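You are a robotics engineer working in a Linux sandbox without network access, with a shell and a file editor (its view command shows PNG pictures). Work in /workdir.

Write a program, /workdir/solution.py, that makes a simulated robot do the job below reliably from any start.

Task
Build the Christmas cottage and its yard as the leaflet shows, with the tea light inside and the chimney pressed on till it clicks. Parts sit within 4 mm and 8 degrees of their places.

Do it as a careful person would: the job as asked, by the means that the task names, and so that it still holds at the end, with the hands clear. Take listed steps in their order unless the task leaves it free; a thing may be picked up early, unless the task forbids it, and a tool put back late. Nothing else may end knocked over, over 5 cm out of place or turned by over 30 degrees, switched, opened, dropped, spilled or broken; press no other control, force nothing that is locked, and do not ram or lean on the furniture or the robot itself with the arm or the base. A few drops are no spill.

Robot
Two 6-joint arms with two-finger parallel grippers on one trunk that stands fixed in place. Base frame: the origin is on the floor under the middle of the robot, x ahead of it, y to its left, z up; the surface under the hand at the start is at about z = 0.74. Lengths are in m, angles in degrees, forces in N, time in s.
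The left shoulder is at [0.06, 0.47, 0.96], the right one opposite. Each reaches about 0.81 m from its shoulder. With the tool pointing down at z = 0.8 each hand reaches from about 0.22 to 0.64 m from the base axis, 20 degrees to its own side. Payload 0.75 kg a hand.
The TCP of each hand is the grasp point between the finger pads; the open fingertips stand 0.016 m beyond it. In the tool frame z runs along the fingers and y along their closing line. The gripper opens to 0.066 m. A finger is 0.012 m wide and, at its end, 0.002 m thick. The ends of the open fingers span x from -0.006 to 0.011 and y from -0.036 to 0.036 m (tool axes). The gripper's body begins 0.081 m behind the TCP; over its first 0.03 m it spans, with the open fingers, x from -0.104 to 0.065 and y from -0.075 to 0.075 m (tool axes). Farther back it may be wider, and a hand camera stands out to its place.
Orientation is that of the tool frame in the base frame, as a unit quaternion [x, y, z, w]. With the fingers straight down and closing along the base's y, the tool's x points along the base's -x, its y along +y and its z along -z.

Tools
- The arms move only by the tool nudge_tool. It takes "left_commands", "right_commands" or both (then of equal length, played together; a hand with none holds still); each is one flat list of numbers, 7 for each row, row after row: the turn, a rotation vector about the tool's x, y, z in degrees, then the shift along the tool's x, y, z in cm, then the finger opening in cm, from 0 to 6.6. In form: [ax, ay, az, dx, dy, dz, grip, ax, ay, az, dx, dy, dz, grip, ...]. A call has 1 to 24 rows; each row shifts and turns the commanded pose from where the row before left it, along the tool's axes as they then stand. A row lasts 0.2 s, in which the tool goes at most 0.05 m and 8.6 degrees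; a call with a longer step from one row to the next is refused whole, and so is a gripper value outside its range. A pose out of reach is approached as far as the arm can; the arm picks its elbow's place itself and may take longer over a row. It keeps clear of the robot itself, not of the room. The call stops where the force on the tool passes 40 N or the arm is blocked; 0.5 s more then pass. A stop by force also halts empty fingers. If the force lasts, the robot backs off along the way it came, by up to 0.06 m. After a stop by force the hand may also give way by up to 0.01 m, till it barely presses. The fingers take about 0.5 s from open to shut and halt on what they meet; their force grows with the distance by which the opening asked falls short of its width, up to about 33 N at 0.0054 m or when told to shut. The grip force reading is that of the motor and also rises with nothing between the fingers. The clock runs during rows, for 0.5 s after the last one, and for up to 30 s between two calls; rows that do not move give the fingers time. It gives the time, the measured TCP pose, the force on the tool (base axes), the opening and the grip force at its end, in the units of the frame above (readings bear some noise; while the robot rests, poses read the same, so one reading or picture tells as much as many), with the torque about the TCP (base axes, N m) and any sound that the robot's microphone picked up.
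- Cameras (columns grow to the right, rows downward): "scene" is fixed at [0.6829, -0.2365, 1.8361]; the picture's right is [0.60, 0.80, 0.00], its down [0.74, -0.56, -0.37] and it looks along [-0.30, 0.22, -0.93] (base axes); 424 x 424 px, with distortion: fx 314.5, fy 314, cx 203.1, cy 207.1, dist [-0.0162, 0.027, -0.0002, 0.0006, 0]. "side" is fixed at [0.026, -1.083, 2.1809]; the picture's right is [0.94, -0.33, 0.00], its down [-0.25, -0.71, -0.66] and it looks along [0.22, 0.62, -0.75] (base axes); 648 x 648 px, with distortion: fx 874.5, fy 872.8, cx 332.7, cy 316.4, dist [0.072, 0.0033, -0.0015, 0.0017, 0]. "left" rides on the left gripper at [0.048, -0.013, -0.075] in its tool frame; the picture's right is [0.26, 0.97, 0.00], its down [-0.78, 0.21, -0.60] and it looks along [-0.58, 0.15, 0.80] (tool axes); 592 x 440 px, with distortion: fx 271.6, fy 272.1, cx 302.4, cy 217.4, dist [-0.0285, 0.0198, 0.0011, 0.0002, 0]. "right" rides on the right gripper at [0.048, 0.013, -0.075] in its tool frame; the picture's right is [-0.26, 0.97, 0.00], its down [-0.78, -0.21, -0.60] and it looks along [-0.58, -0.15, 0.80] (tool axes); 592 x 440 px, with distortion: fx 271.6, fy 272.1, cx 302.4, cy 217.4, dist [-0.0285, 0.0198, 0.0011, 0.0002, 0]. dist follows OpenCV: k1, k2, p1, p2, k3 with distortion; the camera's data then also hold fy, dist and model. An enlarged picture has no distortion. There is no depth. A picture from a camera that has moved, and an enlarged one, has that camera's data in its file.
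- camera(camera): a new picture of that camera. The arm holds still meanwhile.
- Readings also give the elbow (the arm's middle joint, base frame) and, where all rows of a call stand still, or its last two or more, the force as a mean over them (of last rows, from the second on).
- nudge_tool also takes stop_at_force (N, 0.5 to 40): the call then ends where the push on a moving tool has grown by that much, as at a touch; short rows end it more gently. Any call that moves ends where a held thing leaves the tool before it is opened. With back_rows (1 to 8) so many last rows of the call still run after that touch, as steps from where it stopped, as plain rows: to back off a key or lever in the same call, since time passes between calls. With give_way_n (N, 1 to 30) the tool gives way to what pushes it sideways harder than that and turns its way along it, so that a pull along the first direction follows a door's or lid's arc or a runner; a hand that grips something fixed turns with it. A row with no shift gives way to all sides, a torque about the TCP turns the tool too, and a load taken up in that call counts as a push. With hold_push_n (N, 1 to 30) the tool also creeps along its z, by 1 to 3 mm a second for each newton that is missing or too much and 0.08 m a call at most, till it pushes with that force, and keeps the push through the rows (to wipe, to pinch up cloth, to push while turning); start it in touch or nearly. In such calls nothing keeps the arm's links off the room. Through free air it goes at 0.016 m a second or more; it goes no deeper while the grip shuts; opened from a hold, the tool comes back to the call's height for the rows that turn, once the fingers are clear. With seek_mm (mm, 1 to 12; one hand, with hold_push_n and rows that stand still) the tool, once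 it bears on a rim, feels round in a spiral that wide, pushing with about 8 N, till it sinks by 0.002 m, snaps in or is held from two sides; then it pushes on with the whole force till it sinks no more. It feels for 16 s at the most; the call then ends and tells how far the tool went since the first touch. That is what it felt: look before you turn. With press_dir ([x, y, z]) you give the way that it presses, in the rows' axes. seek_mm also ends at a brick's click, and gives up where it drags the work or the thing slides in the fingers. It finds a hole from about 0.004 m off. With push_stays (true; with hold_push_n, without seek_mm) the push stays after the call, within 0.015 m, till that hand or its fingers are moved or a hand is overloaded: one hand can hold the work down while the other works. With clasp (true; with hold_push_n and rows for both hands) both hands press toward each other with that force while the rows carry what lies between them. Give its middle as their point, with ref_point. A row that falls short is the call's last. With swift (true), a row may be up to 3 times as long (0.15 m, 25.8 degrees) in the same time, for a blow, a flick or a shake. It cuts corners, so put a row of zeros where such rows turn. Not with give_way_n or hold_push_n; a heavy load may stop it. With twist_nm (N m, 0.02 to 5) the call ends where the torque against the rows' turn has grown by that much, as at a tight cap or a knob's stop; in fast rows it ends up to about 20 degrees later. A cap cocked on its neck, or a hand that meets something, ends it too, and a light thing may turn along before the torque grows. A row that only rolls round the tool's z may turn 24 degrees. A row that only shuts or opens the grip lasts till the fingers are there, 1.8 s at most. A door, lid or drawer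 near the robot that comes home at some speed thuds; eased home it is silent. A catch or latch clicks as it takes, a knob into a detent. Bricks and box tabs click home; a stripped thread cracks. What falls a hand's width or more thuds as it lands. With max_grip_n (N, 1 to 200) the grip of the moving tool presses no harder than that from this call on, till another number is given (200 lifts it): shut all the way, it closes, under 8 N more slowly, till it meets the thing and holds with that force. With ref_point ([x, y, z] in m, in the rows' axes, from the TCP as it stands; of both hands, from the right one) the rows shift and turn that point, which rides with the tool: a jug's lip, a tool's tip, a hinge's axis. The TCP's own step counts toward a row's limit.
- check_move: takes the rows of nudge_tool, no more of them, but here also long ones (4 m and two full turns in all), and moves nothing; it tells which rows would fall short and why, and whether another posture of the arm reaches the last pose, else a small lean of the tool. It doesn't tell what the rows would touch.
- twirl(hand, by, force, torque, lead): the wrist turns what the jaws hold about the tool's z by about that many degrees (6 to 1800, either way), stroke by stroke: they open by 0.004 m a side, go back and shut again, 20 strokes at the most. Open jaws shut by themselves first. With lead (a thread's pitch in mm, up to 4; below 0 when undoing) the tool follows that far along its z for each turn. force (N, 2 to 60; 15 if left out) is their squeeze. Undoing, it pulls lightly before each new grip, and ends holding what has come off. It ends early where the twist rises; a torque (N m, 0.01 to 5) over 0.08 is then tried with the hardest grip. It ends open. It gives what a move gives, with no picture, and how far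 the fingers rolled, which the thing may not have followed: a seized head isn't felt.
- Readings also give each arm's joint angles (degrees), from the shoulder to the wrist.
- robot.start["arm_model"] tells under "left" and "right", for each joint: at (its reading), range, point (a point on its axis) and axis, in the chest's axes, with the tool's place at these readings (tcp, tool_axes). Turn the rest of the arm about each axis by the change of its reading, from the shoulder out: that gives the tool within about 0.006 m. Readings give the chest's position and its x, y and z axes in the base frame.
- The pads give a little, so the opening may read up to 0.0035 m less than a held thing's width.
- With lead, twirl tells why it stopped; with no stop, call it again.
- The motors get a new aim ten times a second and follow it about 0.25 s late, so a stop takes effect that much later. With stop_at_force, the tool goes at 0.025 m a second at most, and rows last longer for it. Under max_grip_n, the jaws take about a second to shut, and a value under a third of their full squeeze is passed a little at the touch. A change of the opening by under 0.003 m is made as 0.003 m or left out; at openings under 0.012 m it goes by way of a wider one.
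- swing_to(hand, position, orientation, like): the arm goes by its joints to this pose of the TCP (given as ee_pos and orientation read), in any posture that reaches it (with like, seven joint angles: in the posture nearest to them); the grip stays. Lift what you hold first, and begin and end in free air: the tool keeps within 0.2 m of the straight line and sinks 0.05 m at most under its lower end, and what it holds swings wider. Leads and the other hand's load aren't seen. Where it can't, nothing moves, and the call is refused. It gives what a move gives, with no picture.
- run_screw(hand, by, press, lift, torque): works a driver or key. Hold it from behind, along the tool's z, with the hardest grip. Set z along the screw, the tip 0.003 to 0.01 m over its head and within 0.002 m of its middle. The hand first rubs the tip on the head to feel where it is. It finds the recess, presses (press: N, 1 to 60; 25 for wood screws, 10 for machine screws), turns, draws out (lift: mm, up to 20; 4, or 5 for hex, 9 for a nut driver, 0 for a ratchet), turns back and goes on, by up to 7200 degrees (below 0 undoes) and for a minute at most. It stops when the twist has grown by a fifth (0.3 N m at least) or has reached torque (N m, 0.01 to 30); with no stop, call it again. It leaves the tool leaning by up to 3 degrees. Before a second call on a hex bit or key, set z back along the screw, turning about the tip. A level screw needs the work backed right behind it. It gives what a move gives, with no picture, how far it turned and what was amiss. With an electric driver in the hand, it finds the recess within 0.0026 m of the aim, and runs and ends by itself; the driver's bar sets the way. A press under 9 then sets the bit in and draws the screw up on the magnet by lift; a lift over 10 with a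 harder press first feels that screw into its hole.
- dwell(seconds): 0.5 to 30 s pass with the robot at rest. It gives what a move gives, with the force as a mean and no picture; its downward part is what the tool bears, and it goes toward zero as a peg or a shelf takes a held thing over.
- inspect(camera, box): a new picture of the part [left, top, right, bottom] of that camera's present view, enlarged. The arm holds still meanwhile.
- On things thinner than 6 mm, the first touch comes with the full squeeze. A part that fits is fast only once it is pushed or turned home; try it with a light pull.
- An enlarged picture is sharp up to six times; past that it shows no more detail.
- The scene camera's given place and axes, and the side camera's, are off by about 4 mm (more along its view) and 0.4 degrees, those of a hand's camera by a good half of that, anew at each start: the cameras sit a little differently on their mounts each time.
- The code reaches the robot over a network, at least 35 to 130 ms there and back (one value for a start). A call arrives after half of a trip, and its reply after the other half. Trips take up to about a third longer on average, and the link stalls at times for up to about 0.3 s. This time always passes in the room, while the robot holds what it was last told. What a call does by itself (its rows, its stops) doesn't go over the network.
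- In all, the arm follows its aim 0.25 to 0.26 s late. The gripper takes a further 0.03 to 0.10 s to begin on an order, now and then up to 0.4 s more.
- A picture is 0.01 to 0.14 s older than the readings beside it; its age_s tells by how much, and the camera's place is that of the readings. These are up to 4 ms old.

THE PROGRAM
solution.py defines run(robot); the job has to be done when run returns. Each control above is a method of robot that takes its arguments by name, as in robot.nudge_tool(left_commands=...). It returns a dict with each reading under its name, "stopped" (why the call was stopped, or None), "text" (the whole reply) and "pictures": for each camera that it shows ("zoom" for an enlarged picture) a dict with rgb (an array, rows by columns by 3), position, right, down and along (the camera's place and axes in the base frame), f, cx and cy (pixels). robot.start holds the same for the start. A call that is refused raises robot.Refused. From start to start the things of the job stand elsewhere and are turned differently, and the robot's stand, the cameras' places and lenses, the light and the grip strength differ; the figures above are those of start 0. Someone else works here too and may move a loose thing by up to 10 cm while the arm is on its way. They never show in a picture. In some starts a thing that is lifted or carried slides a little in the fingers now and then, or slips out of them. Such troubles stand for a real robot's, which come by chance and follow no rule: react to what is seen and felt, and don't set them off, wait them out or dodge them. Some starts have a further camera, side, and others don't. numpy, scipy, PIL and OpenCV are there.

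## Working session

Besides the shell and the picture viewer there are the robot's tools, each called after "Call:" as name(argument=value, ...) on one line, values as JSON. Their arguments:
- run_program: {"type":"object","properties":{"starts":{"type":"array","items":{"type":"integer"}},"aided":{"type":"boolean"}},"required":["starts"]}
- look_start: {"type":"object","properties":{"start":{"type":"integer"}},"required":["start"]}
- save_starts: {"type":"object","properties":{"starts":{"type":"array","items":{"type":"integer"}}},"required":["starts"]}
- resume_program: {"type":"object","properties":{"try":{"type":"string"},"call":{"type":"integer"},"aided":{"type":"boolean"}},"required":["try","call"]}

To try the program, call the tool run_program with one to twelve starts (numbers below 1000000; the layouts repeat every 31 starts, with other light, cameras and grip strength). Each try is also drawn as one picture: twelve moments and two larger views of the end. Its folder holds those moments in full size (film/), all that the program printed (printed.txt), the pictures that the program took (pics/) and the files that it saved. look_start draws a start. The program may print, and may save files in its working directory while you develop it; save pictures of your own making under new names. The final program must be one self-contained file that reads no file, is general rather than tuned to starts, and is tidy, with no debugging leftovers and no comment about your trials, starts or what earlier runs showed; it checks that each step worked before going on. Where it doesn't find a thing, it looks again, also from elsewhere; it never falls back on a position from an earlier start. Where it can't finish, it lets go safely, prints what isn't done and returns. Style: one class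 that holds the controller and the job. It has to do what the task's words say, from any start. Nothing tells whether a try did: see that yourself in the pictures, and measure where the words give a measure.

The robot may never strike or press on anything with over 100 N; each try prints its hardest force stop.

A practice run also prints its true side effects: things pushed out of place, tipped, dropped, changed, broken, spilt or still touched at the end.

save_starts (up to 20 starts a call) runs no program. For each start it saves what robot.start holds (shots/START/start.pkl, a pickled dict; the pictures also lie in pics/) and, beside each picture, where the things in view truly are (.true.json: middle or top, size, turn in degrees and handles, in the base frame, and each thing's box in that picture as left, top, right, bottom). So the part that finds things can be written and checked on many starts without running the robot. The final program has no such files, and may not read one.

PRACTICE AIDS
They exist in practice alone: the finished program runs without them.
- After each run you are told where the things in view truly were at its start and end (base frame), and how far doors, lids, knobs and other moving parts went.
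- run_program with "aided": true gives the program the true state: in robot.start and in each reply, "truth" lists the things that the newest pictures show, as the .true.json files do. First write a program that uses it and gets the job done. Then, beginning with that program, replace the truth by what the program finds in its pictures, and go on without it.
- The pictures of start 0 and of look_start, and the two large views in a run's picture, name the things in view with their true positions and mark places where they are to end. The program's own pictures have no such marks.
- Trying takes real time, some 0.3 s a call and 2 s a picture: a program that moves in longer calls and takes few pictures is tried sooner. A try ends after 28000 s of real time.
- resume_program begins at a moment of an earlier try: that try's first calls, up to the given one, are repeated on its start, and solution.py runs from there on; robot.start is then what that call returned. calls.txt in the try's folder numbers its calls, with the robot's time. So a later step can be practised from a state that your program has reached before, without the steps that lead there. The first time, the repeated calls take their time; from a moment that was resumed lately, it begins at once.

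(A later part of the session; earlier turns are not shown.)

```bash
cd /workdir && cat src/d_control.py
```

```text
# ---------------------------------------------------------------- the controller and the job

SAG = np.array([[0, 1.45, 0.45, 0, 0.1, 0], [0, 2, 1, 0, 0, 0]]) * DEG                  # at half a metre's reach, and per metre
PLAY = np.array([[0.16, 1.25, 0.4, 0.04, 0.15, 0.12], [0, 1.5, 0.3, 0, 0, 0]]) * DEG  # half the dead band, likewise
BREAKAWAY = np.array([0.15, 0.1, 0.3, 0.3, 0.4, 0.3]) * DEG                           # the step that takes up all the play
SCATTER = np.array([0.05, 0.17, 0.3, 0.1, 0.18, 0.1]) * DEG                           # of the lag, from move to move
STIFFNESS = np.array([43, 265, 227, 10, 37, 10])                                      # N m per radian
OFFSETS, STAND, LOCAL, MOUNT = (slice(start, start + 6) for start in range(0, 24, 6))
LOCAL_SPREAD = spread_of(1.5, 0.35)
ARM_SPREAD = linalg.block_diag(np.diag((np.array([1, 1.5, 1.5, 1.5, 2.5, 2.5]) * DEG) ** 2),
                               spread_of(4, 0.4), LOCAL_SPREAD, spread_of(2.5, 0.25))
SEATED = spread_of((0.6, 0.6, 0.3), (0.7, 0.7, 1.5))
ROUGHLY = spread_of((12, 12, 0.4), (0.05, 0.05, 4))
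WIDE = 0.066
TABLE_TOP = 0.74
FINEST = 0.28 * MM                                            # the size of a pixel past which enlarging is of no use
PADS = np.array([3, 0, 8]) * MM                               # the middle of the pads, in the tool frame
TABLE_GRID = np.stack(np.meshgrid(np.arange(0.1, 1.0, 0.005), np.arange(-0.9, 0.9, 0.005), [TABLE_TOP]), -1)[:, :, 0]
OUTLOOKS = [(0.45, 0.28, 0.42, 55, 12), (0.38, 0.16, 0.32, 70, 40), (0.57, 0.2, 0.34, 58, 30),  # x, y, distance, angles
            (0.38, 0.45, 0.33, 70, 0), (0.62, 0.42, 0.35, 58, 0)]
BENCH = fixture(box("hand", (-300, 165), (-620, 620), (790, 836), False))             # on which the arms stand
NOWHERE = flat(0, 0, -5000)
HANDOVER_COST, STOPOVER_COST = 5, 5
FLAT_FOOTED = ("tea light", "chimney", "roof")
TRIES = 4
ATTITUDES = Rotation.from_quat(np.random.default_rng(0).normal(size=(3000, 4))).as_matrix()


def grip_pose(point, depth, spin, tilt):
    """The tool's pose with a point that far from its fingertips. A positive tilt lowers the hand's camera."""
    rotation = turn(Z * spin * DEG) @ turn(-Y * tilt * DEG) @ DOWN
    return pose(rotation, point - rotation @ [PADS[0], 0, 0.017 - depth])


def eye_pose(arm, target, distance, elevation, azimuth):
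    """The tool's pose from which its camera sees a target past the fingers."""
    sight = turn(Z * azimuth * DEG) @ turn(Y * elevation * DEG) @ X
    rotation = turn(Z * (azimuth - 15 * SIDE[arm.hand]) * DEG) @ turn(Y * (elevation - 68) * DEG) @ DOWN
    return pose(rotation, target - sight * distance - rotation @ arm.lens[:3, 3])


def part(entry, holds, turns, spins=(0, 180), play=8):
    """How a kind of part is handled, from millimetres and degrees.

    entry: how far over its seat it begins to go in; holds: where it may be taken, best first, each as x, z, its
    width there and the distance from the fingertips; turns: in how many ways round it fits; spins: from which
    sides it can be taken; play: the room that is left to each open finger.
    """
    tilts = [sign * tilt for tilt in (10, 20, 30, 45, 60, 75, 90, 105, 120, 135) for sign in (1, -1)] + [0]
    grips = [Record(pose=grip_pose(np.array([x, 0, z]) * MM, depth * MM, spin, tilt), width=width * MM,
                    opening=min((width + 2 * play) * MM, WIDE), cost=min(rank, 1) + ((tilt - 15) / 35) ** 2, rank=rank)
             for rank, (x, z, width, depth) in enumerate(holds) for spin in ((0,) if turns > 4 else spins) for tilt in tilts]
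    return Record(entry=entry * MM, grips=sorted(grips, key=lambda grip: grip.cost), turns=turns, round=turns > 4)


def altered(record, **changes):
    return Record(**{**vars(record), **changes})


PARTS = {
    "post": part(15, [(0, 58, 18, 13), (0, 25, 18, 6)], 1, spins=(0, 90, 180, 270)),
    "gable": part(70, [(0, 88, 4, 13), (-20, 68, 4, 9), (20, 68, 4, 9)], 2),
    "window wall": part(70, [(0, 60, 4, 13), (-30, 62, 4, 9), (30, 62, 4, 9)], 2),
    "door wall": part(70, [(0, 63, 4, 13), (-30, 62, 4, 9), (30, 62, 4, 9)], 2),
    "roof": part(12, [(0, 55, 14, 6), (-35, 55, 14, 6), (35, 55, 14, 6)], 2),
    "fence": part(12, [(0, 23, 6, 13), (-28, 25, 9, 9), (28, 25, 9, 9)], 2),
    "tea light": part(5, [(0, 13.5, 38, 5), (0, 9, 38, 9)], 24, play=7),
    "chimney": part(12, [(0, 28.5, 21, 7), (0, 13, 17, 5), (0, 6, 17, 5)], 24),
    "green tree": part(12, [(0, 66, 25, 9), (0, 38, 35, 8), (0, 88, 15, 8), (0, 6.5, 22, 8)], 24, play=10),
    "red tree": part(12, [(0, 52, 25, 9), (0, 30, 34, 8), (0, 71, 15, 8), (0, 6.5, 22, 8)], 24, play=10),
    "pink tree": part(12, [(0, 40, 25, 9), (0, 27, 31, 7), (0, 56, 15, 8), (0, 6.5, 22, 8)], 24, play=10),
    "snowman": part(12, [(0, 39, 23, 10), (0, 15, 32, 8)], 24),
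    "lamp": part(12, [(0, 76, 19, 11), (0, 7, 15, 5)], 24),
}
BOARDS = ("base", "board", "rack")
STOCK = {
    "rack": [*[(f"post {index + 1}", "post", (x, -110)) for index, x in enumerate((98, 32, -34, -100))],
             ("gable 1", "gable", (-85, 10)), ("gable 2", "gable", (-85, 85)),
             ("door wall", "door wall", (-65, -50)), ("window wall", "window wall", (65, -50))],
    "board": [("snowman", "snowman", BOARD_HOLES["snowman"]), ("lamp", "lamp", BOARD_HOLES["lamp"]),
              ("fence 1", "fence", (75, -50)), ("fence 2", "fence", (75, -105))],
}
LOOSE = ("roof", "green tree", "pink tree", "red tree", "tea light", "chimney")
STEPS = [                                                     # in the leaflet's order: the part, on what it goes, and where
    *[(f"post {index + 1}", "base", flat(x, y, 0, 90 * index)) for index, (x, y) in enumerate(SOCKETS)],
    ("tea light", "base", flat(0, 35)),
    ("gable 1", "base", flat(53, 35, 0, 90)), ("gable 2", "base", flat(-53, 35, 0, 90)),
    ("window wall", "base", flat(0, 72)), ("door wall", "base", flat(0, -2)),
    ("roof", "base", flat(0, 35, 62)), ("chimney", "roof", flat(0, 0, 60.5)),
    *[(name, "base", flat(*spot)) for name, spot in YARD_HOLES.items()],
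    ("fence 1", "base", flat(-58, -86)), ("fence 2", "base", flat(58, -86)),
]


def stances(kind):
    """The ways in which a thing may rest: rotations, and for each how deep it sits in a hole."""
    if kind in BOARDS + ("roof",):
        ways = [(yaw, 0, 0, 0) for yaw in range(0, 360, 10)]
    else:
        spins, sink = ((0,) if PARTS[kind].round else (0, 90, 180, 270)), -SHAPES[kind].skin[:, 2].min()
        ways = [(yaw, tilt, spin, 0) for yaw in range(0, 360, 20) for tilt in (45, 90, 104, 135) for spin in spins]
        ways += [(yaw, tilt, 0, depth) for yaw in range(0, 360, 360 if PARTS[kind].round else 15)
                 for tilt, depth in ((0, 0), (0, sink), (180, 0))]
    ways = np.array(ways, float)
    return Rotation.from_euler("ZXZ", ways[:, :3], degrees=True).as_matrix(), ways[:, 3]


def ways_round(frame, turns):
    """The poses that a part with that much symmetry can't be told from; a round one's first has its y axis level."""
    start = np.arctan2(frame[2, 1], frame[2, 0]) / DEG if turns > 4 else 0
    return [frame @ flat(0, 0, 0, start + 360 * index / turns) for index in range(turns)]


def difference(kind, first, second):
    """The twist from one pose of a thing to another, apart from what its symmetry hides."""
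    if kind in PARTS and PARTS[kind].round:
        return np.r_[second[:3, 3] - first[:3, 3], turn_of(tip_over(first[:3, 2], second[:3, 2]))]
    return min((twist_between(frame, second) for frame in ways_round(first, PARTS[kind].turns if kind in PARTS else 1)), key=norm)


def backed(tool, distance):
    return shifted(tool, -distance * tool[:3, 2])


def skin_of(item):
    return carry(item.pose, item.shape.skin)


def middle_of(item):
    return carry(item.pose, item.shape.middle)


class Trouble(Exception):
    """A step did not work."""


class Builder:
    """Keeps one joint estimate of the arms' errors and of all things' poses, and builds the kit by it."""

    def __init__(self, robot):
        self.robot, self.spread, self.things, self.fixed, self.arms = robot, np.zeros((0, 0)), {}, [], {}
        self.moment, self.clicked = 0, False
        for hand in SIDE:
            self.arms[hand] = Record(hand=hand, slot=self.allot(ARM_SPREAD), error=np.zeros(24), joints=None, grip=WIDE, load=None)
        self.scene = Record(slot=self.allot(spread_of(6, 0.4)), error=np.zeros(6))
        self.read(robot.start)
        for hand, arm in self.arms.items():
            self.restart(arm)
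            arm.lens = inverse(tool_at(hand, arm.joints)) @ view_of(robot.start["pictures"][hand]).pose

    # ------------------------------------------------------------ the estimate

    def allot(self, spread):
        start = len(self.spread)
        self.spread = linalg.block_diag(self.spread, spread)
        return slice(start, len(self.spread))

    def add(self, name, kind, frame, spread, parent=None):
        item = self.things[name] = thing(kind, frame, name)
        item.slot, item.holder, item.sure, item.done = self.allot(spread), None, parent is not None, False
        self.put(item, frame, spread, parent)
        return item

    def rebind(self, item, slopes, spread):
        """From now on the item's error is these slopes times the other errors, plus one of its own."""
        rows = slopes @ self.spread
        self.spread[item.slot], self.spread[:, item.slot] = rows, rows.T
        self.spread[item.slot, item.slot] = rows @ slopes.T + spread

    def put(self, item, frame, spread, parent=None):
        """Notes that the item stands there, as far as its parent stands where it is thought to."""
        self.rebind(item, self.slopes(parent, frame[:3, 3]), spread)
        item.pose, item.parent = frame, parent

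    def loosen(self, item, spread):
        """Allows for a move of the item, and with it of all that stands on it."""
        slopes = np.zeros((len(self.spread), 6))
        for other in self.things.values():
            carrier = other
            while carrier and carrier is not item:
                carrier = carrier.parent
            if carrier:
                slopes[other.slot] = lever(other.pose[:3, 3] - item.pose[:3, 3])
        self.spread += slopes @ spread @ slopes.T

    def slopes(self, body, point):
        """How the errors move a thing, an arm's tool or nothing, as a twist at that point."""
        result = np.zeros((6, len(self.spread)))
        if body is None:
            return result
        if hasattr(body, "hand"):
            _, points, axes = chain(body.hand, body.joints + body.error[OFFSETS])
            result[:, body.slot.start:body.slot.start + 18] = np.c_[
                np.c_[np.cross(axes, point - points), axes].T, lever(point - points[0]), lever(point - body.tool[:3, 3])]
            return result
        result = self.slopes(body.holder, point)
        if body.slot:
            result[:, body.slot] = lever(point - body.pose[:3, 3]) @ both(body.holder.tool[:3, :3] if body.holder else np.eye(3))
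        return result

    def camera_slopes(self, shot, point):
        result = self.slopes(shot.arm, point)
        reach = lever(point - shot.views[0].pose[:3, 3])
        if shot.arm:
            result[:, shot.arm.slot.stop - 6:shot.arm.slot.stop] = reach @ both(shot.arm.tool[:3, :3])
        else:
            result[:, self.scene.slot] = reach
        return result

    def correct(self, slopes, expected, change, left):
        """Takes in a measurement: it changed something that had covariance `expected`, and `left` remains."""
        gain = self.spread @ slopes.T @ np.linalg.inv(expected)
        self.spread -= gain @ (expected - left) @ gain.T
        self.spread = (self.spread + self.spread.T) / 2
        change = gain @ change
        for body in [*self.arms.values(), self.scene]:
            body.error = body.error + change[body.slot]
        for item in self.things.values():
            if item.holder:
                item.hold = twisted(item.hold, difference(item.kind, item.hold, twisted(item.hold, change[item.slot])))
            else:
                item.pose = twisted(item.pose, change[item.slot])
        self.refresh()

    def stand(self, arm):
        foot = pose(None, shoulder(arm.hand))
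        return twisted(foot, arm.error[STAND]) @ inverse(foot)

    def true_tool(self, arm, joints):
        return twisted(self.stand(arm) @ tool_at(arm.hand, joints + arm.error[OFFSETS]), arm.error[LOCAL])

    def joints_to(self, arm, tool):
        """What the joints read when the tool truly is there, or None where it can't be."""
        joints = joints_for(arm.hand, inverse(self.stand(arm)) @ twisted(tool, -arm.error[LOCAL]))
        return None if joints is None else joints - arm.error[OFFSETS]

    def refresh(self):
        for arm in self.arms.values():
            arm.tool = self.true_tool(arm, arm.joints)
            if arm.load:
                arm.load.pose = arm.tool @ arm.load.hold

    def note_joints(self, arm, reading):
        """Takes in a pose reading. What was known of the arm's local error fades as it moves on."""
        joints = joints_for(arm.hand, reading)
        if arm.joints is not None:
            keep = np.exp(-norm(joints - arm.joints) / 0.8)
            local = slice(arm.slot.start + LOCAL.start, arm.slot.start + LOCAL.stop)
            arm.error[LOCAL] *= keep
            self.spread[local] *= keep
            self.spread[:, local] *= keep
            self.spread[local, local] += (1 - keep ** 2) * LOCAL_SPREAD
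        arm.joints = joints

    def read(self, reply):
        for hand, arm in self.arms.items():
            self.note_joints(arm, pose(Rotation.from_quat(reply[hand + "_orientation"]).as_matrix(), reply[hand + "_ee_pos"]))
            arm.opening = reply[hand + "_opening"]
        self.moment += 1
        self.clicked |= any(sound in reply["text"] for sound in ("snap", "click"))
        self.refresh()
        return reply

    # ------------------------------------------------------------ looking

    def shoot(self, camera, box=None):
        reply = self.robot.inspect(camera=camera, box=box) if box else self.robot.camera(camera=camera)
        view = view_of(reply["pictures"]["zoom" if box else camera])
        shot = Record(camera=camera, arm=self.arms.get(camera), views=[view], given=view.pose, moment=self.moment)
        if shot.arm:
            self.note_joints(shot.arm, view.pose @ inverse(shot.arm.lens))
            self.refresh()
        return self.aimed(shot)

    def aimed(self, shot):
        """Gives the shot's views the camera's pose and the hands' poses as they are now thought to have been."""
        for view in shot.views:
            if not shot.arm:
                view.pose = twisted(shot.given, self.scene.error)
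            if shot.moment == self.moment:
                view.hands = [piece for arm in self.arms.values() for piece in (
                    fingers(arm.tool, arm.opening) if arm is shot.arm else arm_things(arm.hand, arm.tool, arm.opening))]
                if shot.arm:
                    view.pose = shot.arm.tool @ twisted(shot.arm.lens, shot.arm.error[MOUNT])
        return shot

    def enlarge(self, shot, points):
        """Adds an enlarged picture of those points to the shot."""
        view = shot.views[0]
        pixels = np.clip(project(view, points), 0, view.size - 1)
        finest = FINEST * view.focal[0] / norm(points.mean(0) - view.pose[:3, 3])
        size = view.size * np.clip(((np.ptp(pixels, axis=0) + 24) / view.size).max(), np.clip(finest, 1 / 6, 1), 1)
        corner = np.clip((pixels.min(0) + pixels.max(0) - size) / 2, 0, view.size - size)
        shot.views += self.shoot(shot.camera, [int(edge) for edge in (*corner, *(corner + size))]).views
        return self.aimed(shot)

    def others(self, *spared):
        """The room and all things but these."""
        return [item for item in self.things.values() if not any(item is other for other in spared)] + self.fixed

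    def fit(self, shot, targets, others=None):
        """Finds the edges of some things in the shot, near where they are expected."""
        others, views = others or self.others(*targets), self.aimed(shot).views
        slopes = np.vstack([self.slopes(item, item.pose[:3, 3]) - self.camera_slopes(shot, item.pose[:3, 3])
                            for item in targets])
        expected = slopes @ self.spread @ slopes.T + np.kron(np.eye(len(targets)), spread_of(0.15, 0.1))
        start = search(views[0], others, targets, expected)
        start = align(views[:1], others, targets, expected, start, (7, 4)).change
        result = align(views, others, targets, expected, start, (5, 2.5) if len(views) > 1 else (2.5,))
        result.slopes, result.expected, result.share = slopes, expected, (result.found + 4) / (result.seen + 4)
        return result

    def observe(self, shot, targets, others=None):
        """Corrects the estimate by the things that show where expected; gives the share of their edges that is found."""
        shares, whole = {}, 0
        while targets:
            result = self.fit(shot, targets, others)
            shares.update({item.name: share for item, share, seen in zip(targets, result.share, result.seen) if seen >= 12})
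            amiss, whole = result.share < 0.48, max(whole, result.seen.sum())
            if not amiss.any() and result.found.sum() >= max(15, 0.35 * whole):
                self.correct(result.slopes, result.expected, result.change, result.spread)
                self.aimed(shot)
                return shares
            targets = [item for item, bad, seen in zip(targets, amiss, result.seen) if amiss.any() and seen and not bad]
        return dict.fromkeys(shares, 0)

    def calibrate(self, arm):
        """Finds how the hand's camera sits, from the open fingertips in its picture."""
        shot = self.shoot(arm.hand)
        shot.moment, shot.views[0].hands = None, []
        tips = [thing(kind, arm.tool @ pose(None, side * Y * arm.opening / 2))
                for kind, side in (("fingertip", 1), ("other fingertip", -1))]
        for tip in tips:
            tip.holder, tip.slot = arm, None
        self.observe(shot, tips, [thing("backdrop", arm.tool)])

    # ------------------------------------------------------------ moving

    def send(self, arm, aims, rest=0, **options):
        """Plays one row for each of these joint aims, then some that stand still."""
        rows = []
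        for joints in aims:
            step = inverse(arm.command) @ tool_at(arm.hand, joints)
            rows.append(np.round(np.r_[turn_of(step[:3, :3]) / DEG, step[:3, 3] * 100], 2))
            arm.command, arm.aim = arm.command @ pose(turn(rows[-1][:3] * DEG), rows[-1][3:] / 100), joints
        rows = [[*map(float, row), round(arm.grip * 100, 2)] for row in rows + [np.zeros(6)] * rest]
        for start in range(0, len(rows), 24):
            reply = self.read(self.robot.nudge_tool(**{arm.hand + "_commands": sum(rows[start:start + 24], [])}, **options))
            if reply["stopped"]:
                self.restart(arm)
                break
        for other in self.arms.values():
            if other.load and other.opening < 1 * MM:
                item = self.unload(other, spread_of(20, 20))
                item.sure, item.pose = False, pose(item.pose[:3, :3], [*item.pose[:2, 3], TABLE_TOP])
                raise Trouble(f"the {item.name} slipped out of the fingers")
        return reply

    def unload(self, arm, spread, parent=None):
        item = arm.load
        item.holder = arm.load = None
        self.put(item, item.pose, spread, parent)
        return item

    def restart(self, arm):
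        """At the start and after a stop, the robot's command is about where the tool is."""
        arm.aim, arm.command = arm.joints, tool_at(arm.hand, arm.joints)
        arm.bias, arm.doubt, arm.synced = np.zeros(6), np.full(6, DEG ** 2), False

    def swing(self, arm, goal):
        """Takes the arm through free air to a pose, after which the robot's command is exactly known."""
        joints = joints_for(arm.hand, goal)
        self.read(self.robot.swing_to(hand=arm.hand, position=goal[:3, 3].tolist(), like=np.insert(joints / DEG, 2, 0).tolist(),
                                      orientation=Rotation.from_matrix(goal[:3, :3]).as_quat().tolist()))
        arm.aim, arm.command, arm.bias, arm.synced = joints, goal, np.zeros(6), True

    def follow(self, arm, path, pace=0.035, rest=1, free=True, **options):
        """Takes the joints' readings along a path, making up for their sag and play; in free air it learns the rest."""
        aims, aim, last, first = [], arm.aim, arm.joints, arm.joints
        for joints in path:
            reach = [1, norm((chain(arm.hand, joints)[1][4] - shoulder(arm.hand))[:2]) - 0.5]
            way = np.clip((joints - last) / BREAKAWAY, -1, 1)
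            goal = joints - arm.bias - reach @ SAG + way * (reach @ PLAY)
            step = twist_between(tool_at(arm.hand, aim), tool_at(arm.hand, goal))
            count = int(max(norm(step[:3]) / pace, norm(step[3:]) / (7 * DEG), norm(goal - aim) / (12 * DEG))) + 1
            aims += [aim + (goal - aim) * (index + 1) / count for index in range(count)]
            aim, last = goal, joints
        reply = self.send(arm, aims, rest, **options)
        if free and not reply["stopped"]:
            arm.doubt += (0.2 * SCATTER) ** 2 + 4 * SCATTER ** 2 * min(norm(last - first), 1)
            gain = arm.doubt / (arm.doubt + SCATTER ** 2 + ((1 - np.abs(way)) * (reach @ PLAY)) ** 2)
            arm.bias, arm.doubt = arm.bias + gain * (arm.joints - last), arm.doubt * (1 - gain)
        return reply

    def line(self, arm, start, goal, pace=0.03):
        """The joints' readings along a straight line of the tool."""
        step = twist_between(start, goal)
        count = int(max(norm(step[:3]) / pace, norm(step[3:]) / (6.5 * DEG))) + 1
        path = [self.joints_to(arm, between(start, goal, (index + 1) / count)) for index in range(count)]
        if any(joints is None for joints in path):
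            raise Trouble("a place is out of reach")
        return path

    def move(self, arm, goal, pace=0.03, **options):
        return self.follow(arm, self.line(arm, arm.tool, goal, pace), pace * 1.15, **options)

    def press(self, arm, start, force):
        """Bears down with about that force more than at the aim `start`, and with none sideways."""
        tool, points, axes = chain(arm.hand, arm.joints)
        goal = start - force * np.cross(axes, carry(tool, PADS) - points)[:, 2] / STIFFNESS
        count = int(norm(twist_between(arm.command, tool_at(arm.hand, goal))[:3]) / 0.005) + 1
        return self.send(arm, [arm.aim + (goal - arm.aim) * (index + 1) / count for index in range(count)], 1)

    def set_grip(self, arm, opening, **options):
        arm.grip = float(np.clip(opening, 0, WIDE))
        return self.send(arm, [], 3, **options)
```

```bash
cd /workdir && cat src/e_plan.py
```

```text
    # ------------------------------------------------------------ planning ways

    def partner(self, arm):
        return next(other for other in self.arms.values() if other is not arm)

    def strain(self, arm, tool):
        """How awkward a posture is: infinite where the arm can't take it."""
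        joints = self.joints_to(arm, tool)
        if joints is None or np.any(joints < JOINT_LOW + 6 * DEG) or np.any(joints > JOINT_HIGH - 6 * DEG):
            return np.inf
        _, _, elbow, roll, wrist, _ = joints / DEG
        if elbow < 26 or wrist < 12 or abs(roll) > 120:
            return np.inf
        return (max(55 - elbow, 0) / 20) ** 2 + (max(35 - wrist, 0) / 20) ** 2

    def bulk(self, arm, tool):
        """The arm with its load, were its tool there."""
        load = [thing(arm.load.kind, tool @ arm.load.hold)] if arm.load else []
        return arm_things(arm.hand, tool, max(arm.opening, arm.grip)) + load

    def obstacles(self, arm):
        other = self.partner(arm)
        return self.others(arm.load) + arm_things(other.hand, other.tool, other.opening)

    def passable(self, arm, path, margin):
        """Whether a path keeps a margin from everything; near its ends the margin is less."""
        obstacles, tools = self.obstacles(arm), [self.true_tool(arm, joints) for joints in path]
        gone = np.cumsum([0] + [norm(twist_between(*pair) * [1, 1, 1, 0.12, 0.12, 0.12]) for pair in zip(tools, tools[1:])])
        ends = [max(gap(self.bulk(arm, tool), obstacles, margin), 0) - 3 * MM for tool in (tools[0], tools[-1])]
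        needed = np.minimum(margin, np.minimum(ends[0] + 0.2 * gone, ends[1] + 0.2 * (gone[-1] - gone)))
        return all(gap(self.bulk(arm, tool), obstacles, need) >= need for tool, need in zip(tools, needed) if need > 0)

    def raised(self, arm, tool, height):
        """The way up to a height, drawn in toward the shoulder as far as the reach demands."""
        inward, path = unit((shoulder(arm.hand) - tool[:3, 3]) * [1, 1, 0]), []
        while tool[2, 3] < height:
            tool = shifted(tool, 0.02 * Z)
            options = [shifted(tool, inward * step) for step in np.arange(0, 0.05, 0.004)]
            tool = next((option for option in options if self.strain(arm, option) < np.inf), None)
            if tool is None:
                break
            path.append(self.joints_to(arm, tool))
        return path

    def route(self, arm, goal, margin):
        """A free path of the joints to a pose of the tool, or None."""
        rest = self.joints_to(arm, self.rest_pose(arm))
        for detour in ([], [rest]):
            for height in (0, 0.88, 0.93, 0.98, 1.03, 1.08):
                path = [arm.joints] + self.raised(arm, arm.tool, height)
                last = self.raised(arm, goal, height)[::-1] + [self.joints_to(arm, goal)]
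                for joints in detour + last[:1]:
                    span = joints - path[-1]
                    count = int(max(norm(span[:3]) / (3 * DEG), norm(span[3:]) / (6 * DEG))) + 1
                    path += [path[-1] + span * (index + 1) / count for index in range(count)]
                if self.passable(arm, path + last[1:], margin):
                    return path[1:] + last[1:]
        return None

    def rest_pose(self, arm):
        return pose(DOWN, [0.25, 0.36 * SIDE[arm.hand], 1.04])

    def travel(self, arm, goal, alone=False, room=()):
        """Takes the tool to a pose. The other arm makes way if it is near the path, or near these further poses."""
        if self.joints_to(arm, goal) is None:
            raise Trouble("a place is out of reach")
        other = self.partner(arm)
        path = self.route(arm, goal, 0.025)
        if not alone and (not path or any(gap(self.bulk(arm, tool), self.bulk(other, other.tool), 0.03) < 0.03
                                          for tool in (goal, *room))):
            with suppress(Trouble):
                self.travel(other, self.rest_pose(other), alone=True)
            path = self.route(arm, goal, 0.025)
        for margin in (0.02, 0.012, 0.005):
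            path = path or self.route(arm, goal, margin)
        if not path:
            raise Trouble("there is no free way")
        if self.follow(arm, path, rest=2)["stopped"]:
            raise Trouble("the arm was stopped on its way")

    def settle(self, arm, goal, slack, tries=4):
        """Corrects the tool till its pads are within some slack of their goal."""
        for _ in range(tries):
            error = lever(arm.tool[:3, :3] @ PADS) @ twist_between(arm.tool, goal)
            if norm(error[:3]) < slack and norm(error[3:]) < 1.5 * DEG:
                break
            self.move(arm, goal)

    def viewpoints(self, arm, items, target, distance, axis=None, busy=(), elevation=35):
        """Poses from which a hand sees some things, if it can be along a level axis, each with its cost."""
        rows = np.vstack([np.c_[carry(item.pose, item.shape.patches[::4, :3]), item.shape.patches[::4, 3:6] @ item.pose[:3, :3].T]
                          for item in items])
        choices, views = [], []
        for azimuth in range(0, 360, 15):
            askew = 0 if axis is None else 2 * (1 - abs(turn(Z * azimuth * DEG)[:, 0] @ unit(axis * [1, 1, 0])))
            for slope in (25, 35, 47, 60):
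                for scale in (1, 1.3):
                    tool = eye_pose(arm, target, distance * scale, slope, azimuth)
                    choices.append((self.strain(arm, tool) + askew + ((slope - elevation) / 35) ** 2 + 2 * (scale - 1), tool))
        others = self.others(*map(self.things.get, {item.name for item in items})) + list(busy)
        for cost, tool in sorted(choices, key=lambda choice: choice[0]):
            if cost >= min([view.cost + 1.5 for view in views] + [12]):
                break
            if gap(arm_things(arm.hand, tool, WIDE), others + items, 0.03) >= 0.03:
                eye = (tool @ arm.lens)[:3, 3]
                rays = rows[:, :3] - eye
                weight = np.maximum(-(unit(rays) * rows[:, 3:]).sum(1), 0) / (0.02 + norm(rows[:, :3] - target))
                hidden = np.average(cast(others, eye, unit(rays))[0] < norm(rays) - 2 * MM, weights=weight + 1e-12)
                views.append(Record(arm=arm, tool=tool, cost=cost + 6 * hidden))
        return views

    def watch_from(self, views, alone=False):
        """Takes a hand to the best of these viewpoints to which there is a way. Gives its arm, or None."""
        for view in sorted(views, key=lambda view: view.cost)[:8]:
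            if not alone or self.route(view.arm, view.tool, 0.02):
                view.arm.grip = WIDE
                self.travel(view.arm, view.tool, alone)
                return view.arm
        return None

    # ------------------------------------------------------------ planning grips

    def held_grip(self, item):
        return altered(item.grip, pose=inverse(item.hold))

    def easiest(self, arm, item, frames, grip, rise, bound=np.inf):
        """Of several poses of a part, the one that is easiest to reach with this grip, as a link of a plan, or None.

        Where the open fingers have no room, a narrower opening is tried.
        """
        obstacles, best = self.others(item), None
        tools = [(frame, frame @ grip.pose) for frame in frames]
        choices = [(self.strain(arm, tool) + (1 + tool[2, 2]) + 4 * tool[2, 1] ** 2, frame, tool)
                   for frame, tool in tools if tool[2, 2] < 0.05 and abs(tool[2, 1]) < 0.5]
        for effort, frame, tool in sorted(choices, key=lambda choice: choice[0]):
            if effort >= bound:
                break
            effort += self.strain(arm, shifted(tool, rise * Z))
            for cost, opening in ((effort, grip.opening), (effort + 1, grip.width + 9 * MM)):
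                for height in (0.003 if item.holder else 0, 0.015, 0.04):
                    if cost < bound:
                        pieces = arm_things(arm.hand, shifted(tool, height * Z), opening)
                        far = gap(pieces[2:], obstacles + [moved(item, frame)], 0.03)
                        near = min(gap(pieces[:2], obstacles, 0.007), 2 * gap(pieces[:2], [moved(item, frame)], 0.004)) if far > 0.008 else 0
                        cost += (1 - near / 0.007) ** 2 + 2 * (1 - far / 0.03) ** 2 if near > 0.001 else np.inf
                if cost < bound:
                    bound, best = cost, Record(arm=arm, grip=grip, frame=frame, opening=opening, cost=cost)
        return best

    def free_places(self, item, around, margin):
        """Upright poses of a part on level ground and away from other things, those nearest to a point first."""
        table, supports = self.fixed[0].shape.solids[0], self.fixed[:1] + [self.things[name] for name in BOARDS]
        places = TABLE_GRID[::5, ::5].reshape(-1, 3)
        places = places[np.all((places > table.low + 0.06)[:, :2] & (places < table.high - 0.06)[:, :2], 1)]
        heights = ground(supports, places[:, None] + lattice((X, 1), (Y, 1)) * item.shape.radius)
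        places = np.c_[places[:, :2], heights[:, 0]][np.ptp(heights, axis=1) < MM]
        for place in places[np.argsort(norm(places[:, :2] - around[:2]))]:
            probe = [moved(item, pose(None, place + (0.004 - item.shape.skin[:, 2].min()) * Z))]
            if gap(probe, supports, 0.003) >= 0.003 and gap(probe, self.others(item, *supports), margin) >= margin:
                yield shifted(probe[0].pose, -0.004 * Z)

    def meeting(self, item, giver, taker):
        """How one hand can pass a part to the other: the cost, the part's pose and the taker's grip, or None."""
        def hand(link, grip, back, opening):
            pieces = arm_things(link.arm.hand, backed(grip, back), opening)
            return pieces[:3] + pieces[4:]

        first, choices = giver.grip.pose, []
        for spin in range(0, 360, 30 if PARTS[item.kind].round else 360):
            second = flat(0, 0, 0, spin) @ taker.grip.pose
            room = 0.015 * (first[:3, 2] @ second[:3, 2] < 0.55)
            for back in (0, 0.015, 0.035):
                if room > 0.004:
                    room = gap(hand(giver, first, 0, giver.grip.width), hand(taker, second, back, taker.grip.opening), room)
                if room > 0.004:
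                    room = gap(hand(giver, first, back, giver.grip.opening), hand(taker, second, 0, taker.grip.width), room)
            if room > 0.004:
                choices.append((4 * (1 - room / 0.015) ** 2, second))
        best, obstacles = None, self.others(item)
        for cramp, second in sorted(choices, key=lambda choice: choice[0])[:3]:
            pairs = ((giver.arm, first), (taker.arm, second))
            merit = sum(ATTITUDES @ grip[:3, 2] @ [0.25, -0.5 * SIDE[arm.hand], -0.83] for arm, grip in pairs)
            for attitude in ATTITUDES[np.argsort(-merit)[:25]]:
                for place in ((0.33, 0, 1.0), (0.28, 0, 0.93), (0.4, 0, 1.05), (0.33, -0.15, 0.98), (0.33, 0.15, 1.02)):
                    frame = pose(attitude, place - attitude @ item.shape.middle)
                    cost = cramp + sum(self.strain(arm, backed(frame @ grip, back)) for arm, grip in pairs for back in (0, 0.06))
                    if cost < (best.cost - 0.1 if best else np.inf):
                        bodies = [arm_things(arm.hand, frame @ grip, WIDE) for arm, grip in pairs]
                        if (gap(bodies[0] + bodies[1] + [moved(item, frame)], obstacles, 0.03) >= 0.03
                                and gap(bodies[0][2:], bodies[1][2:], 0.025) >= 0.025):
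                            best = Record(cost=cost, frame=frame, grip=altered(taker.grip, pose=second))
        return best

    def plan(self, item, goals, rise, care=1.0):
        """The next step in taking a part to one of some poses, or None.

        That is one grip for the whole way, or the first of some grips by the hands in turn, or a grip with which
        the part is stood somewhere else and taken anew. `care` tells how much a good last grip is worth.
        """
        kind, arms = PARTS[item.kind], list(self.arms.values())
        held = item.holder and Record(arm=item.holder, cost=0, grip=self.held_grip(item))
        choices = [(arm, grip) for grip in kind.grips for arm in arms]
        source = Record(frames=ways_round(item.pose, kind.turns if kind.round else 1), rise=0.04, links={})
        goal, meetings = Record(frames=goals, rise=rise, links={}), {}

        def link(place, arm, grip):
            if held and place is source:
                return held
            if (arm.hand, id(grip)) not in place.links:
                place.links[arm.hand, id(grip)] = self.easiest(arm, item, place.frames, grip, place.rise, 12)
            return place.links[arm.hand, id(grip)]

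        def direct(first, second, weight, best):
            for arm, grip in [(held.arm, held.grip)] if held and first is source else choices:
                cost = weight * grip.cost
                start = cost < best.cost and link(first, arm, grip)
                end = start and cost + start.cost < best.cost and link(second, arm, grip)
                if end and cost + start.cost + end.cost < best.cost:
                    best = Record(start=start, end=end, meeting=None, stopover=False, cost=cost + start.cost + end.cost)
            return best

        def passing(giver, taker):
            if (id(giver), id(taker)) not in meetings:
                meetings[id(giver), id(taker)] = self.meeting(item, giver, taker)
            return meetings[id(giver), id(taker)]

        best = direct(source, goal, care, Record(start=None, cost=np.inf))
        if best.start and (held or best.cost < HANDOVER_COST + 1):
            return best
        starts = [held] if held else list(filter(None, (link(source, *choice) for choice in choices)))
        ends = list(filter(None, (link(goal, arm, grip) for arm, grip in choices if starts and care * grip.cost < 6)))
        if item.kind in FLAT_FOOTED and ends:
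            for around in ([0.3, -0.05], [0.3, 0.05], [0.42, 0], [0.36, -0.25], [0.36, 0.25]):
                for frame in islice(self.free_places(item, np.array(around), 0.02), 1):
                    stop = Record(frames=ways_round(frame, 12), rise=0.04, links={})
                    there = direct(source, stop, 0.2, Record(start=None, cost=best.cost - STOPOVER_COST))
                    onward = direct(stop, goal, care, Record(start=None, cost=best.cost - STOPOVER_COST - there.cost))
                    if there.start and onward.start:
                        best = altered(there, stopover=True, cost=STOPOVER_COST + there.cost + onward.cost)
        chains = [(start, end) for start in starts for end in ends if start.arm is not end.arm]
        aids = {arm.hand: [Record(arm=self.partner(arm), grip=grip) for grip in kind.grips if abs(grip.pose[2, 2]) < 0.6]
                for arm in arms}
        chains += [(start, aid, end) for start in sorted(starts, key=lambda start: start.cost)[:4]
                   for end in sorted((end for end in ends if end.arm is start.arm), key=lambda end: end.cost + end.grip.cost)[:3]
                   for aid in aids[start.arm.hand]]
        costs = [links[0].cost + HANDOVER_COST * (len(links) - 1) + links[-1].cost + care * links[-1].grip.cost for links in chains]
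        for cost, links in sorted(zip(costs, chains), key=lambda chain: chain[0]):
            if cost > best.cost - 0.5 or len(meetings) > 3000:
                break
            for giver, taker in zip(links, links[1:]):
                cost = cost + passing(giver, taker).cost if cost < best.cost and passing(giver, taker) else np.inf
            if cost < best.cost:
                best = Record(start=links[0], end=links[-1], meeting=passing(*links[:2]), stopover=False, cost=cost)
        return best if best.start else None
```

```bash
cd /workdir && cat src/f_find.py
```

```text
    # ------------------------------------------------------------ finding the kit

    def family(self, item):
        """The item and all that stands on it."""
        return [item] + [member for other in self.things.values() if other.parent is item for member in self.family(other)]

    def relocate(self, item, frame, spread, parent=None):
        """Notes that the item, with all that stands on it, is somewhere else."""
        members, change = self.family(item), frame @ inverse(item.pose)
        self.put(item, frame, spread, parent)
        for member in members[1:]:
            self.put(member, change @ member.pose, SEATED, member.parent)

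    def measure_table(self, shot):
        """Finds the table's edges, and so the wall to its left."""
        proof = evidence(shot.views[0], [thing("backdrop", flat(550, 0, 520))])
        row, column, plain = cells(proof, TABLE_GRID)
        cost = proof.cost[row, column]
        green = plain & (cost[..., MATERIAL["table"]] < np.minimum(cost[..., MATERIAL["hand"]], 1.4))
        green = ndimage.binary_opening(green, iterations=3)
        (right, top), (left, _) = np.percentile(TABLE_GRID[green][:, 1:] / MM, [0.5, 99.5], axis=0)
        near = np.percentile(TABLE_GRID[0, green.argmax(1)[green.any(1)], 0], 20) / MM
        self.fixed = [fixture(box("table", (near, 1200), (right, left), (top - 30, top))),
                      fixture(box("snow", (0, 1200), (left + 18, left + 100), (top - 30, top + 600), False)), BENCH]

    def measure_leaflet(self, shots):
        """Rules out the space in which the leaflet stands: the largest patch of the table that is hidden in all shots."""
        seen, bare = np.zeros((2,) + TABLE_GRID.shape[:2], bool)
        for shot in shots:
            proof = evidence(self.aimed(shot).views[0], self.others())
            row, column, plain = cells(proof, TABLE_GRID)
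            seen |= plain
            bare |= plain & (proof.cost[row, column, MATERIAL["table"]] < 1.2)
        inside = (outside(self.fixed[0].shape.solids[0], TABLE_GRID - 0.02 * Z + 0.05 * Y) < 0) & (TABLE_GRID[..., 1] > -0.2)
        hidden = seen & inside & ~ndimage.binary_opening(bare, iterations=2) & (TABLE_GRID[..., 0] < 0.9)
        labels, count = ndimage.label(ndimage.binary_opening(hidden, np.ones((9, 9))))
        if count:
            patch = TABLE_GRID[labels == 1 + np.bincount(labels.ravel())[1:].argmax()] / MM
            foot = patch[patch[:, 0] < patch[:, 0].min() + 120]
            foot = foot[ConvexHull(foot[:, :2]).vertices]
            self.fixed.append(fixture(solid("hand", [point + [x, y, z] for point in foot for y in (-15, 15)
                                                     for x, z in ((-8, 0), (80, 320), (300, 320), (300, 0))], False)))

    def options(self, item, shots, near=None, reach=0.16):
        """Where the shots' colours suggest that a thing is: anywhere on the table, or near a point."""
        members, table = self.family(item), self.fixed[0].shape.solids[0]
        proofs = [evidence(view, self.others(*members)) for shot in shots for view in self.aimed(shot).views[1:] or shot.views]
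        region = np.c_[table.low[:2], np.minimum(table.high[:2], [0.62 if item.kind in BOARDS else 0.82, 1])]
        if near is not None:
            region = np.clip(near[:2], region[:, 0], region[:, 1])[:, None] + [-reach, reach]
        boards = [] if item.kind in BOARDS else [self.things[name] for name in BOARDS]
        scale, distinct = np.array([1, 1, 2, 0.04, 0.04, 0.04]), []
        for option in likely_poses(proofs, members, self.fixed[:1] + boards, region, stances(item.kind), -1 if boards else -0.2):
            borne = outside(table, carry(option.pose, item.shape.middle) * [1, 1, 0] + [0, 0.01, TABLE_TOP - 0.015]) < 0
            if borne and option.share > 0.1 and all(norm(difference(item.kind, option.pose, other.pose) * scale) > 0.015 for other in distinct):
                distinct.append(option)
        return distinct

    def find_board(self, item, shots, near=None):
        """Finds the base, the rack or the board; the edges of it and of what stands on it tell which way round it is."""
        options, best = self.options(item, shots, near), Record(share=0.6, pose=None)
        turned = [option.pose @ flat(0, 0, 0, yaw) for option in options[:2] for yaw in (90, 180, 270)]
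        before = item.pose
        for frame in [option.pose for option in options[:4]] + turned + [option.pose for option in options[4:12]]:
            self.relocate(item, frame, ROUGHLY)
            fits = [self.fit(shot, self.family(item)) for shot in shots]
            share = sum(fit.found.sum() for fit in fits) / (sum(fit.seen.sum() for fit in fits) + 30)
            if share > best.share:
                best = Record(share=share, pose=frame)
            if share > 0.72:
                break
        item.sure = best.pose is not None
        self.relocate(item, best.pose if item.sure else before, ROUGHLY)
        for shot in shots * item.sure:
            self.observe(shot, self.family(item))

    def overview(self, *corners):
        """The scene camera's picture, enlarged round these points of the table, or else over each half of it."""
        shot = self.shoot("scene")
        for points in [corners] if corners else [[(x, y * side, 0.76) for x in (0.26, 0.76) for y in (-0.1, 0.6)] for side in (1, -1)]:
            self.enlarge(shot, np.array(points))
        return shot

    def outlook(self, index):
        """Pictures of the whole table from the scene camera and from both hands, which look from elsewhere each time."""
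        for arm in self.arms.values():
            x, y, distance, elevation, azimuth = OUTLOOKS[index % len(OUTLOOKS)]
            side = SIDE[arm.hand]
            tool = eye_pose(arm, np.array([x, y * side, 0.75]), distance, elevation, -azimuth * side)
            if arm.synced:
                self.travel(arm, tool)
            else:
                self.swing(arm, tool)
        return [self.overview(), *map(self.shoot, SIDE)]

    def spot(self, item, shots, wrong=()):
        """Notes where a loose part most likely is, leaving out the places where it was looked for in vain."""
        options = [option for option in self.options(item, shots) if option.share > 0.2
                   and all(norm(carry(option.pose, item.shape.middle) - place) > 0.04 for place in wrong)]
        self.relocate(item, options[0].pose if options else NOWHERE, spread_of(5, 10))
        return bool(options)

    def survey(self):
        """Finds the table, the boards with their stock, and roughly the loose parts."""
        for arm in self.arms.values():
            self.calibrate(arm)
        for name in BOARDS + LOOSE:
            item = self.add(name, name, NOWHERE, SEATED)
            for member, kind, place in STOCK.get(name, ()):
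                self.add(member, kind, NOWHERE @ flat(*place), SEATED, item)
        first = self.overview()
        for index in range(len(OUTLOOKS)):
            shots = self.outlook(index)
            if not self.fixed:
                self.measure_table(shots[0])
            for name in BOARDS:
                if not self.things[name].sure:
                    self.find_board(self.things[name], shots)
            if all(self.things[name].sure for name in BOARDS):
                break
        else:
            raise Trouble("the base, the rack or the board can't be found")
        for shot in shots:
            self.observe(shot, list(self.things.values()))
        self.measure_table(self.aimed(shots[0]))
        shots += [first] + self.outlook(index + 1)
        for shot in shots[-3:]:
            self.observe(shot, [item for item in self.things.values() if item.sure])
        self.measure_leaflet(shots)
        for name in LOOSE:
            self.spot(self.things[name], shots)

    def pinpoint(self, item):
        """Looks closely from two sides at where a part is thought to be, and finds just how it lies there."""
        target, shots, axis = middle_of(item), [], None
        box_around = target + lattice(*[(step * (item.shape.radius + 0.02), 1) for step in np.eye(3)]) * [1, 1, 0.6]
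        for _ in range(2):
            arm = self.watch_from([view for arm in self.arms.values() if not arm.load
                                   for view in self.viewpoints(arm, [item], target, 0.14 + item.shape.radius, axis, elevation=45)])
            if arm:
                shots.append(self.shoot(arm.hand))
                self.observe(shots[-1], [other for other in self.things.values() if other.sure and other is not item])
                axis = np.cross(Z, target - self.enlarge(shots[-1], box_around).views[0].pose[:3, 3])
        shots.append(self.overview(*box_around))
        views, best = [shot.views[-1] for shot in shots], Record(merit=0.9, pose=None)
        options = self.options(item, shots, target, 0.05)
        for option in options[:5] + [Record(pose=item.pose, share=0.35, score=options[0].score if options else 1)]:
            upright = option.pose[2, 2] > 0.9999
            spread = spread_of((4, 4, 1), (0.7, 0.7, 5)) if upright else spread_of((4, 4, 2), 8)
            fit = align(views, self.others(item), [moved(item, option.pose)], spread, np.zeros(6), (16, 10, 6, 4))
            share = fit.found[0] / (fit.seen[0] + 10)
            merit = share + option.share * option.score / (options or [option])[0].score
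            self.note("%.2f/%.2f/%.2f" % (option.share, option.score * 1e3, share))
            if merit > best.merit and share > 0.3:
                best = Record(merit=merit, pose=twisted(option.pose, fit.change))
        item.sure = best.pose is not None
        if item.sure:
            self.relocate(item, best.pose, spread_of(2, 3))
        return shots

    def locate(self, item):
        """Finds a part that is loose or has moved: first where it was, then all over the table."""
        wrong = []
        for index in range(len(OUTLOOKS) + 2):
            if item.pose[2, 3] > 0:
                wrong.append(middle_of(item))
                self.pinpoint(item)
                if item.sure:
                    return
            shots = self.outlook(index)
            for shot in shots:
                self.observe(shot, [other for other in self.things.values() if other.sure])
            self.spot(item, shots, wrong[1:])
        raise Trouble(f"the {item.name} can't be found")

    def look(self, arms, focus, close=None):
        """Corrects the estimate by these hands' pictures, enlarged round some points if they are given.

        A thing of the focus that doesn't show where it is expected is looked for around there. Gives those not found.
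        """
        shares = {}
        for arm in arms:
            shot = self.shoot(arm.hand)
            if close is not None:
                self.enlarge(shot, close)
            targets = [item for item in self.things.values() if item.sure]
            found = self.observe(shot, targets)
            for size in (3, 9):
                amiss = [item for item in focus if max(found.get(item.name, 1), shares.get(item.name, 0)) < 0.55]
                for item in amiss:
                    self.unsettle(item, size)
                if amiss:
                    found = self.observe(shot, targets)
            shares = {name: max(found.get(name, 0), shares.get(name, 0)) for name in {*found, *shares}}
        return [item.name for item in focus if shares.get(item.name, 1) < 0.55]

    def unsettle(self, item, size):
        """Allows for a thing's having slid by about that many millimetres, in the fingers or on what bears it."""
        if item.holder:
            reach = lever(item.hold[:3, 3] - PADS)
            self.loosen(item, size ** 2 * reach @ spread_of((1, 0.2, 1), (0.5, 1.5, 0.5)) @ reach.T)
        else:
            self.loosen(item, size ** 2 * (spread_of((1, 1, 0), (0, 0, 0.4)) if item.kind in BOARDS else spread_of(0.7, 1)))
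```

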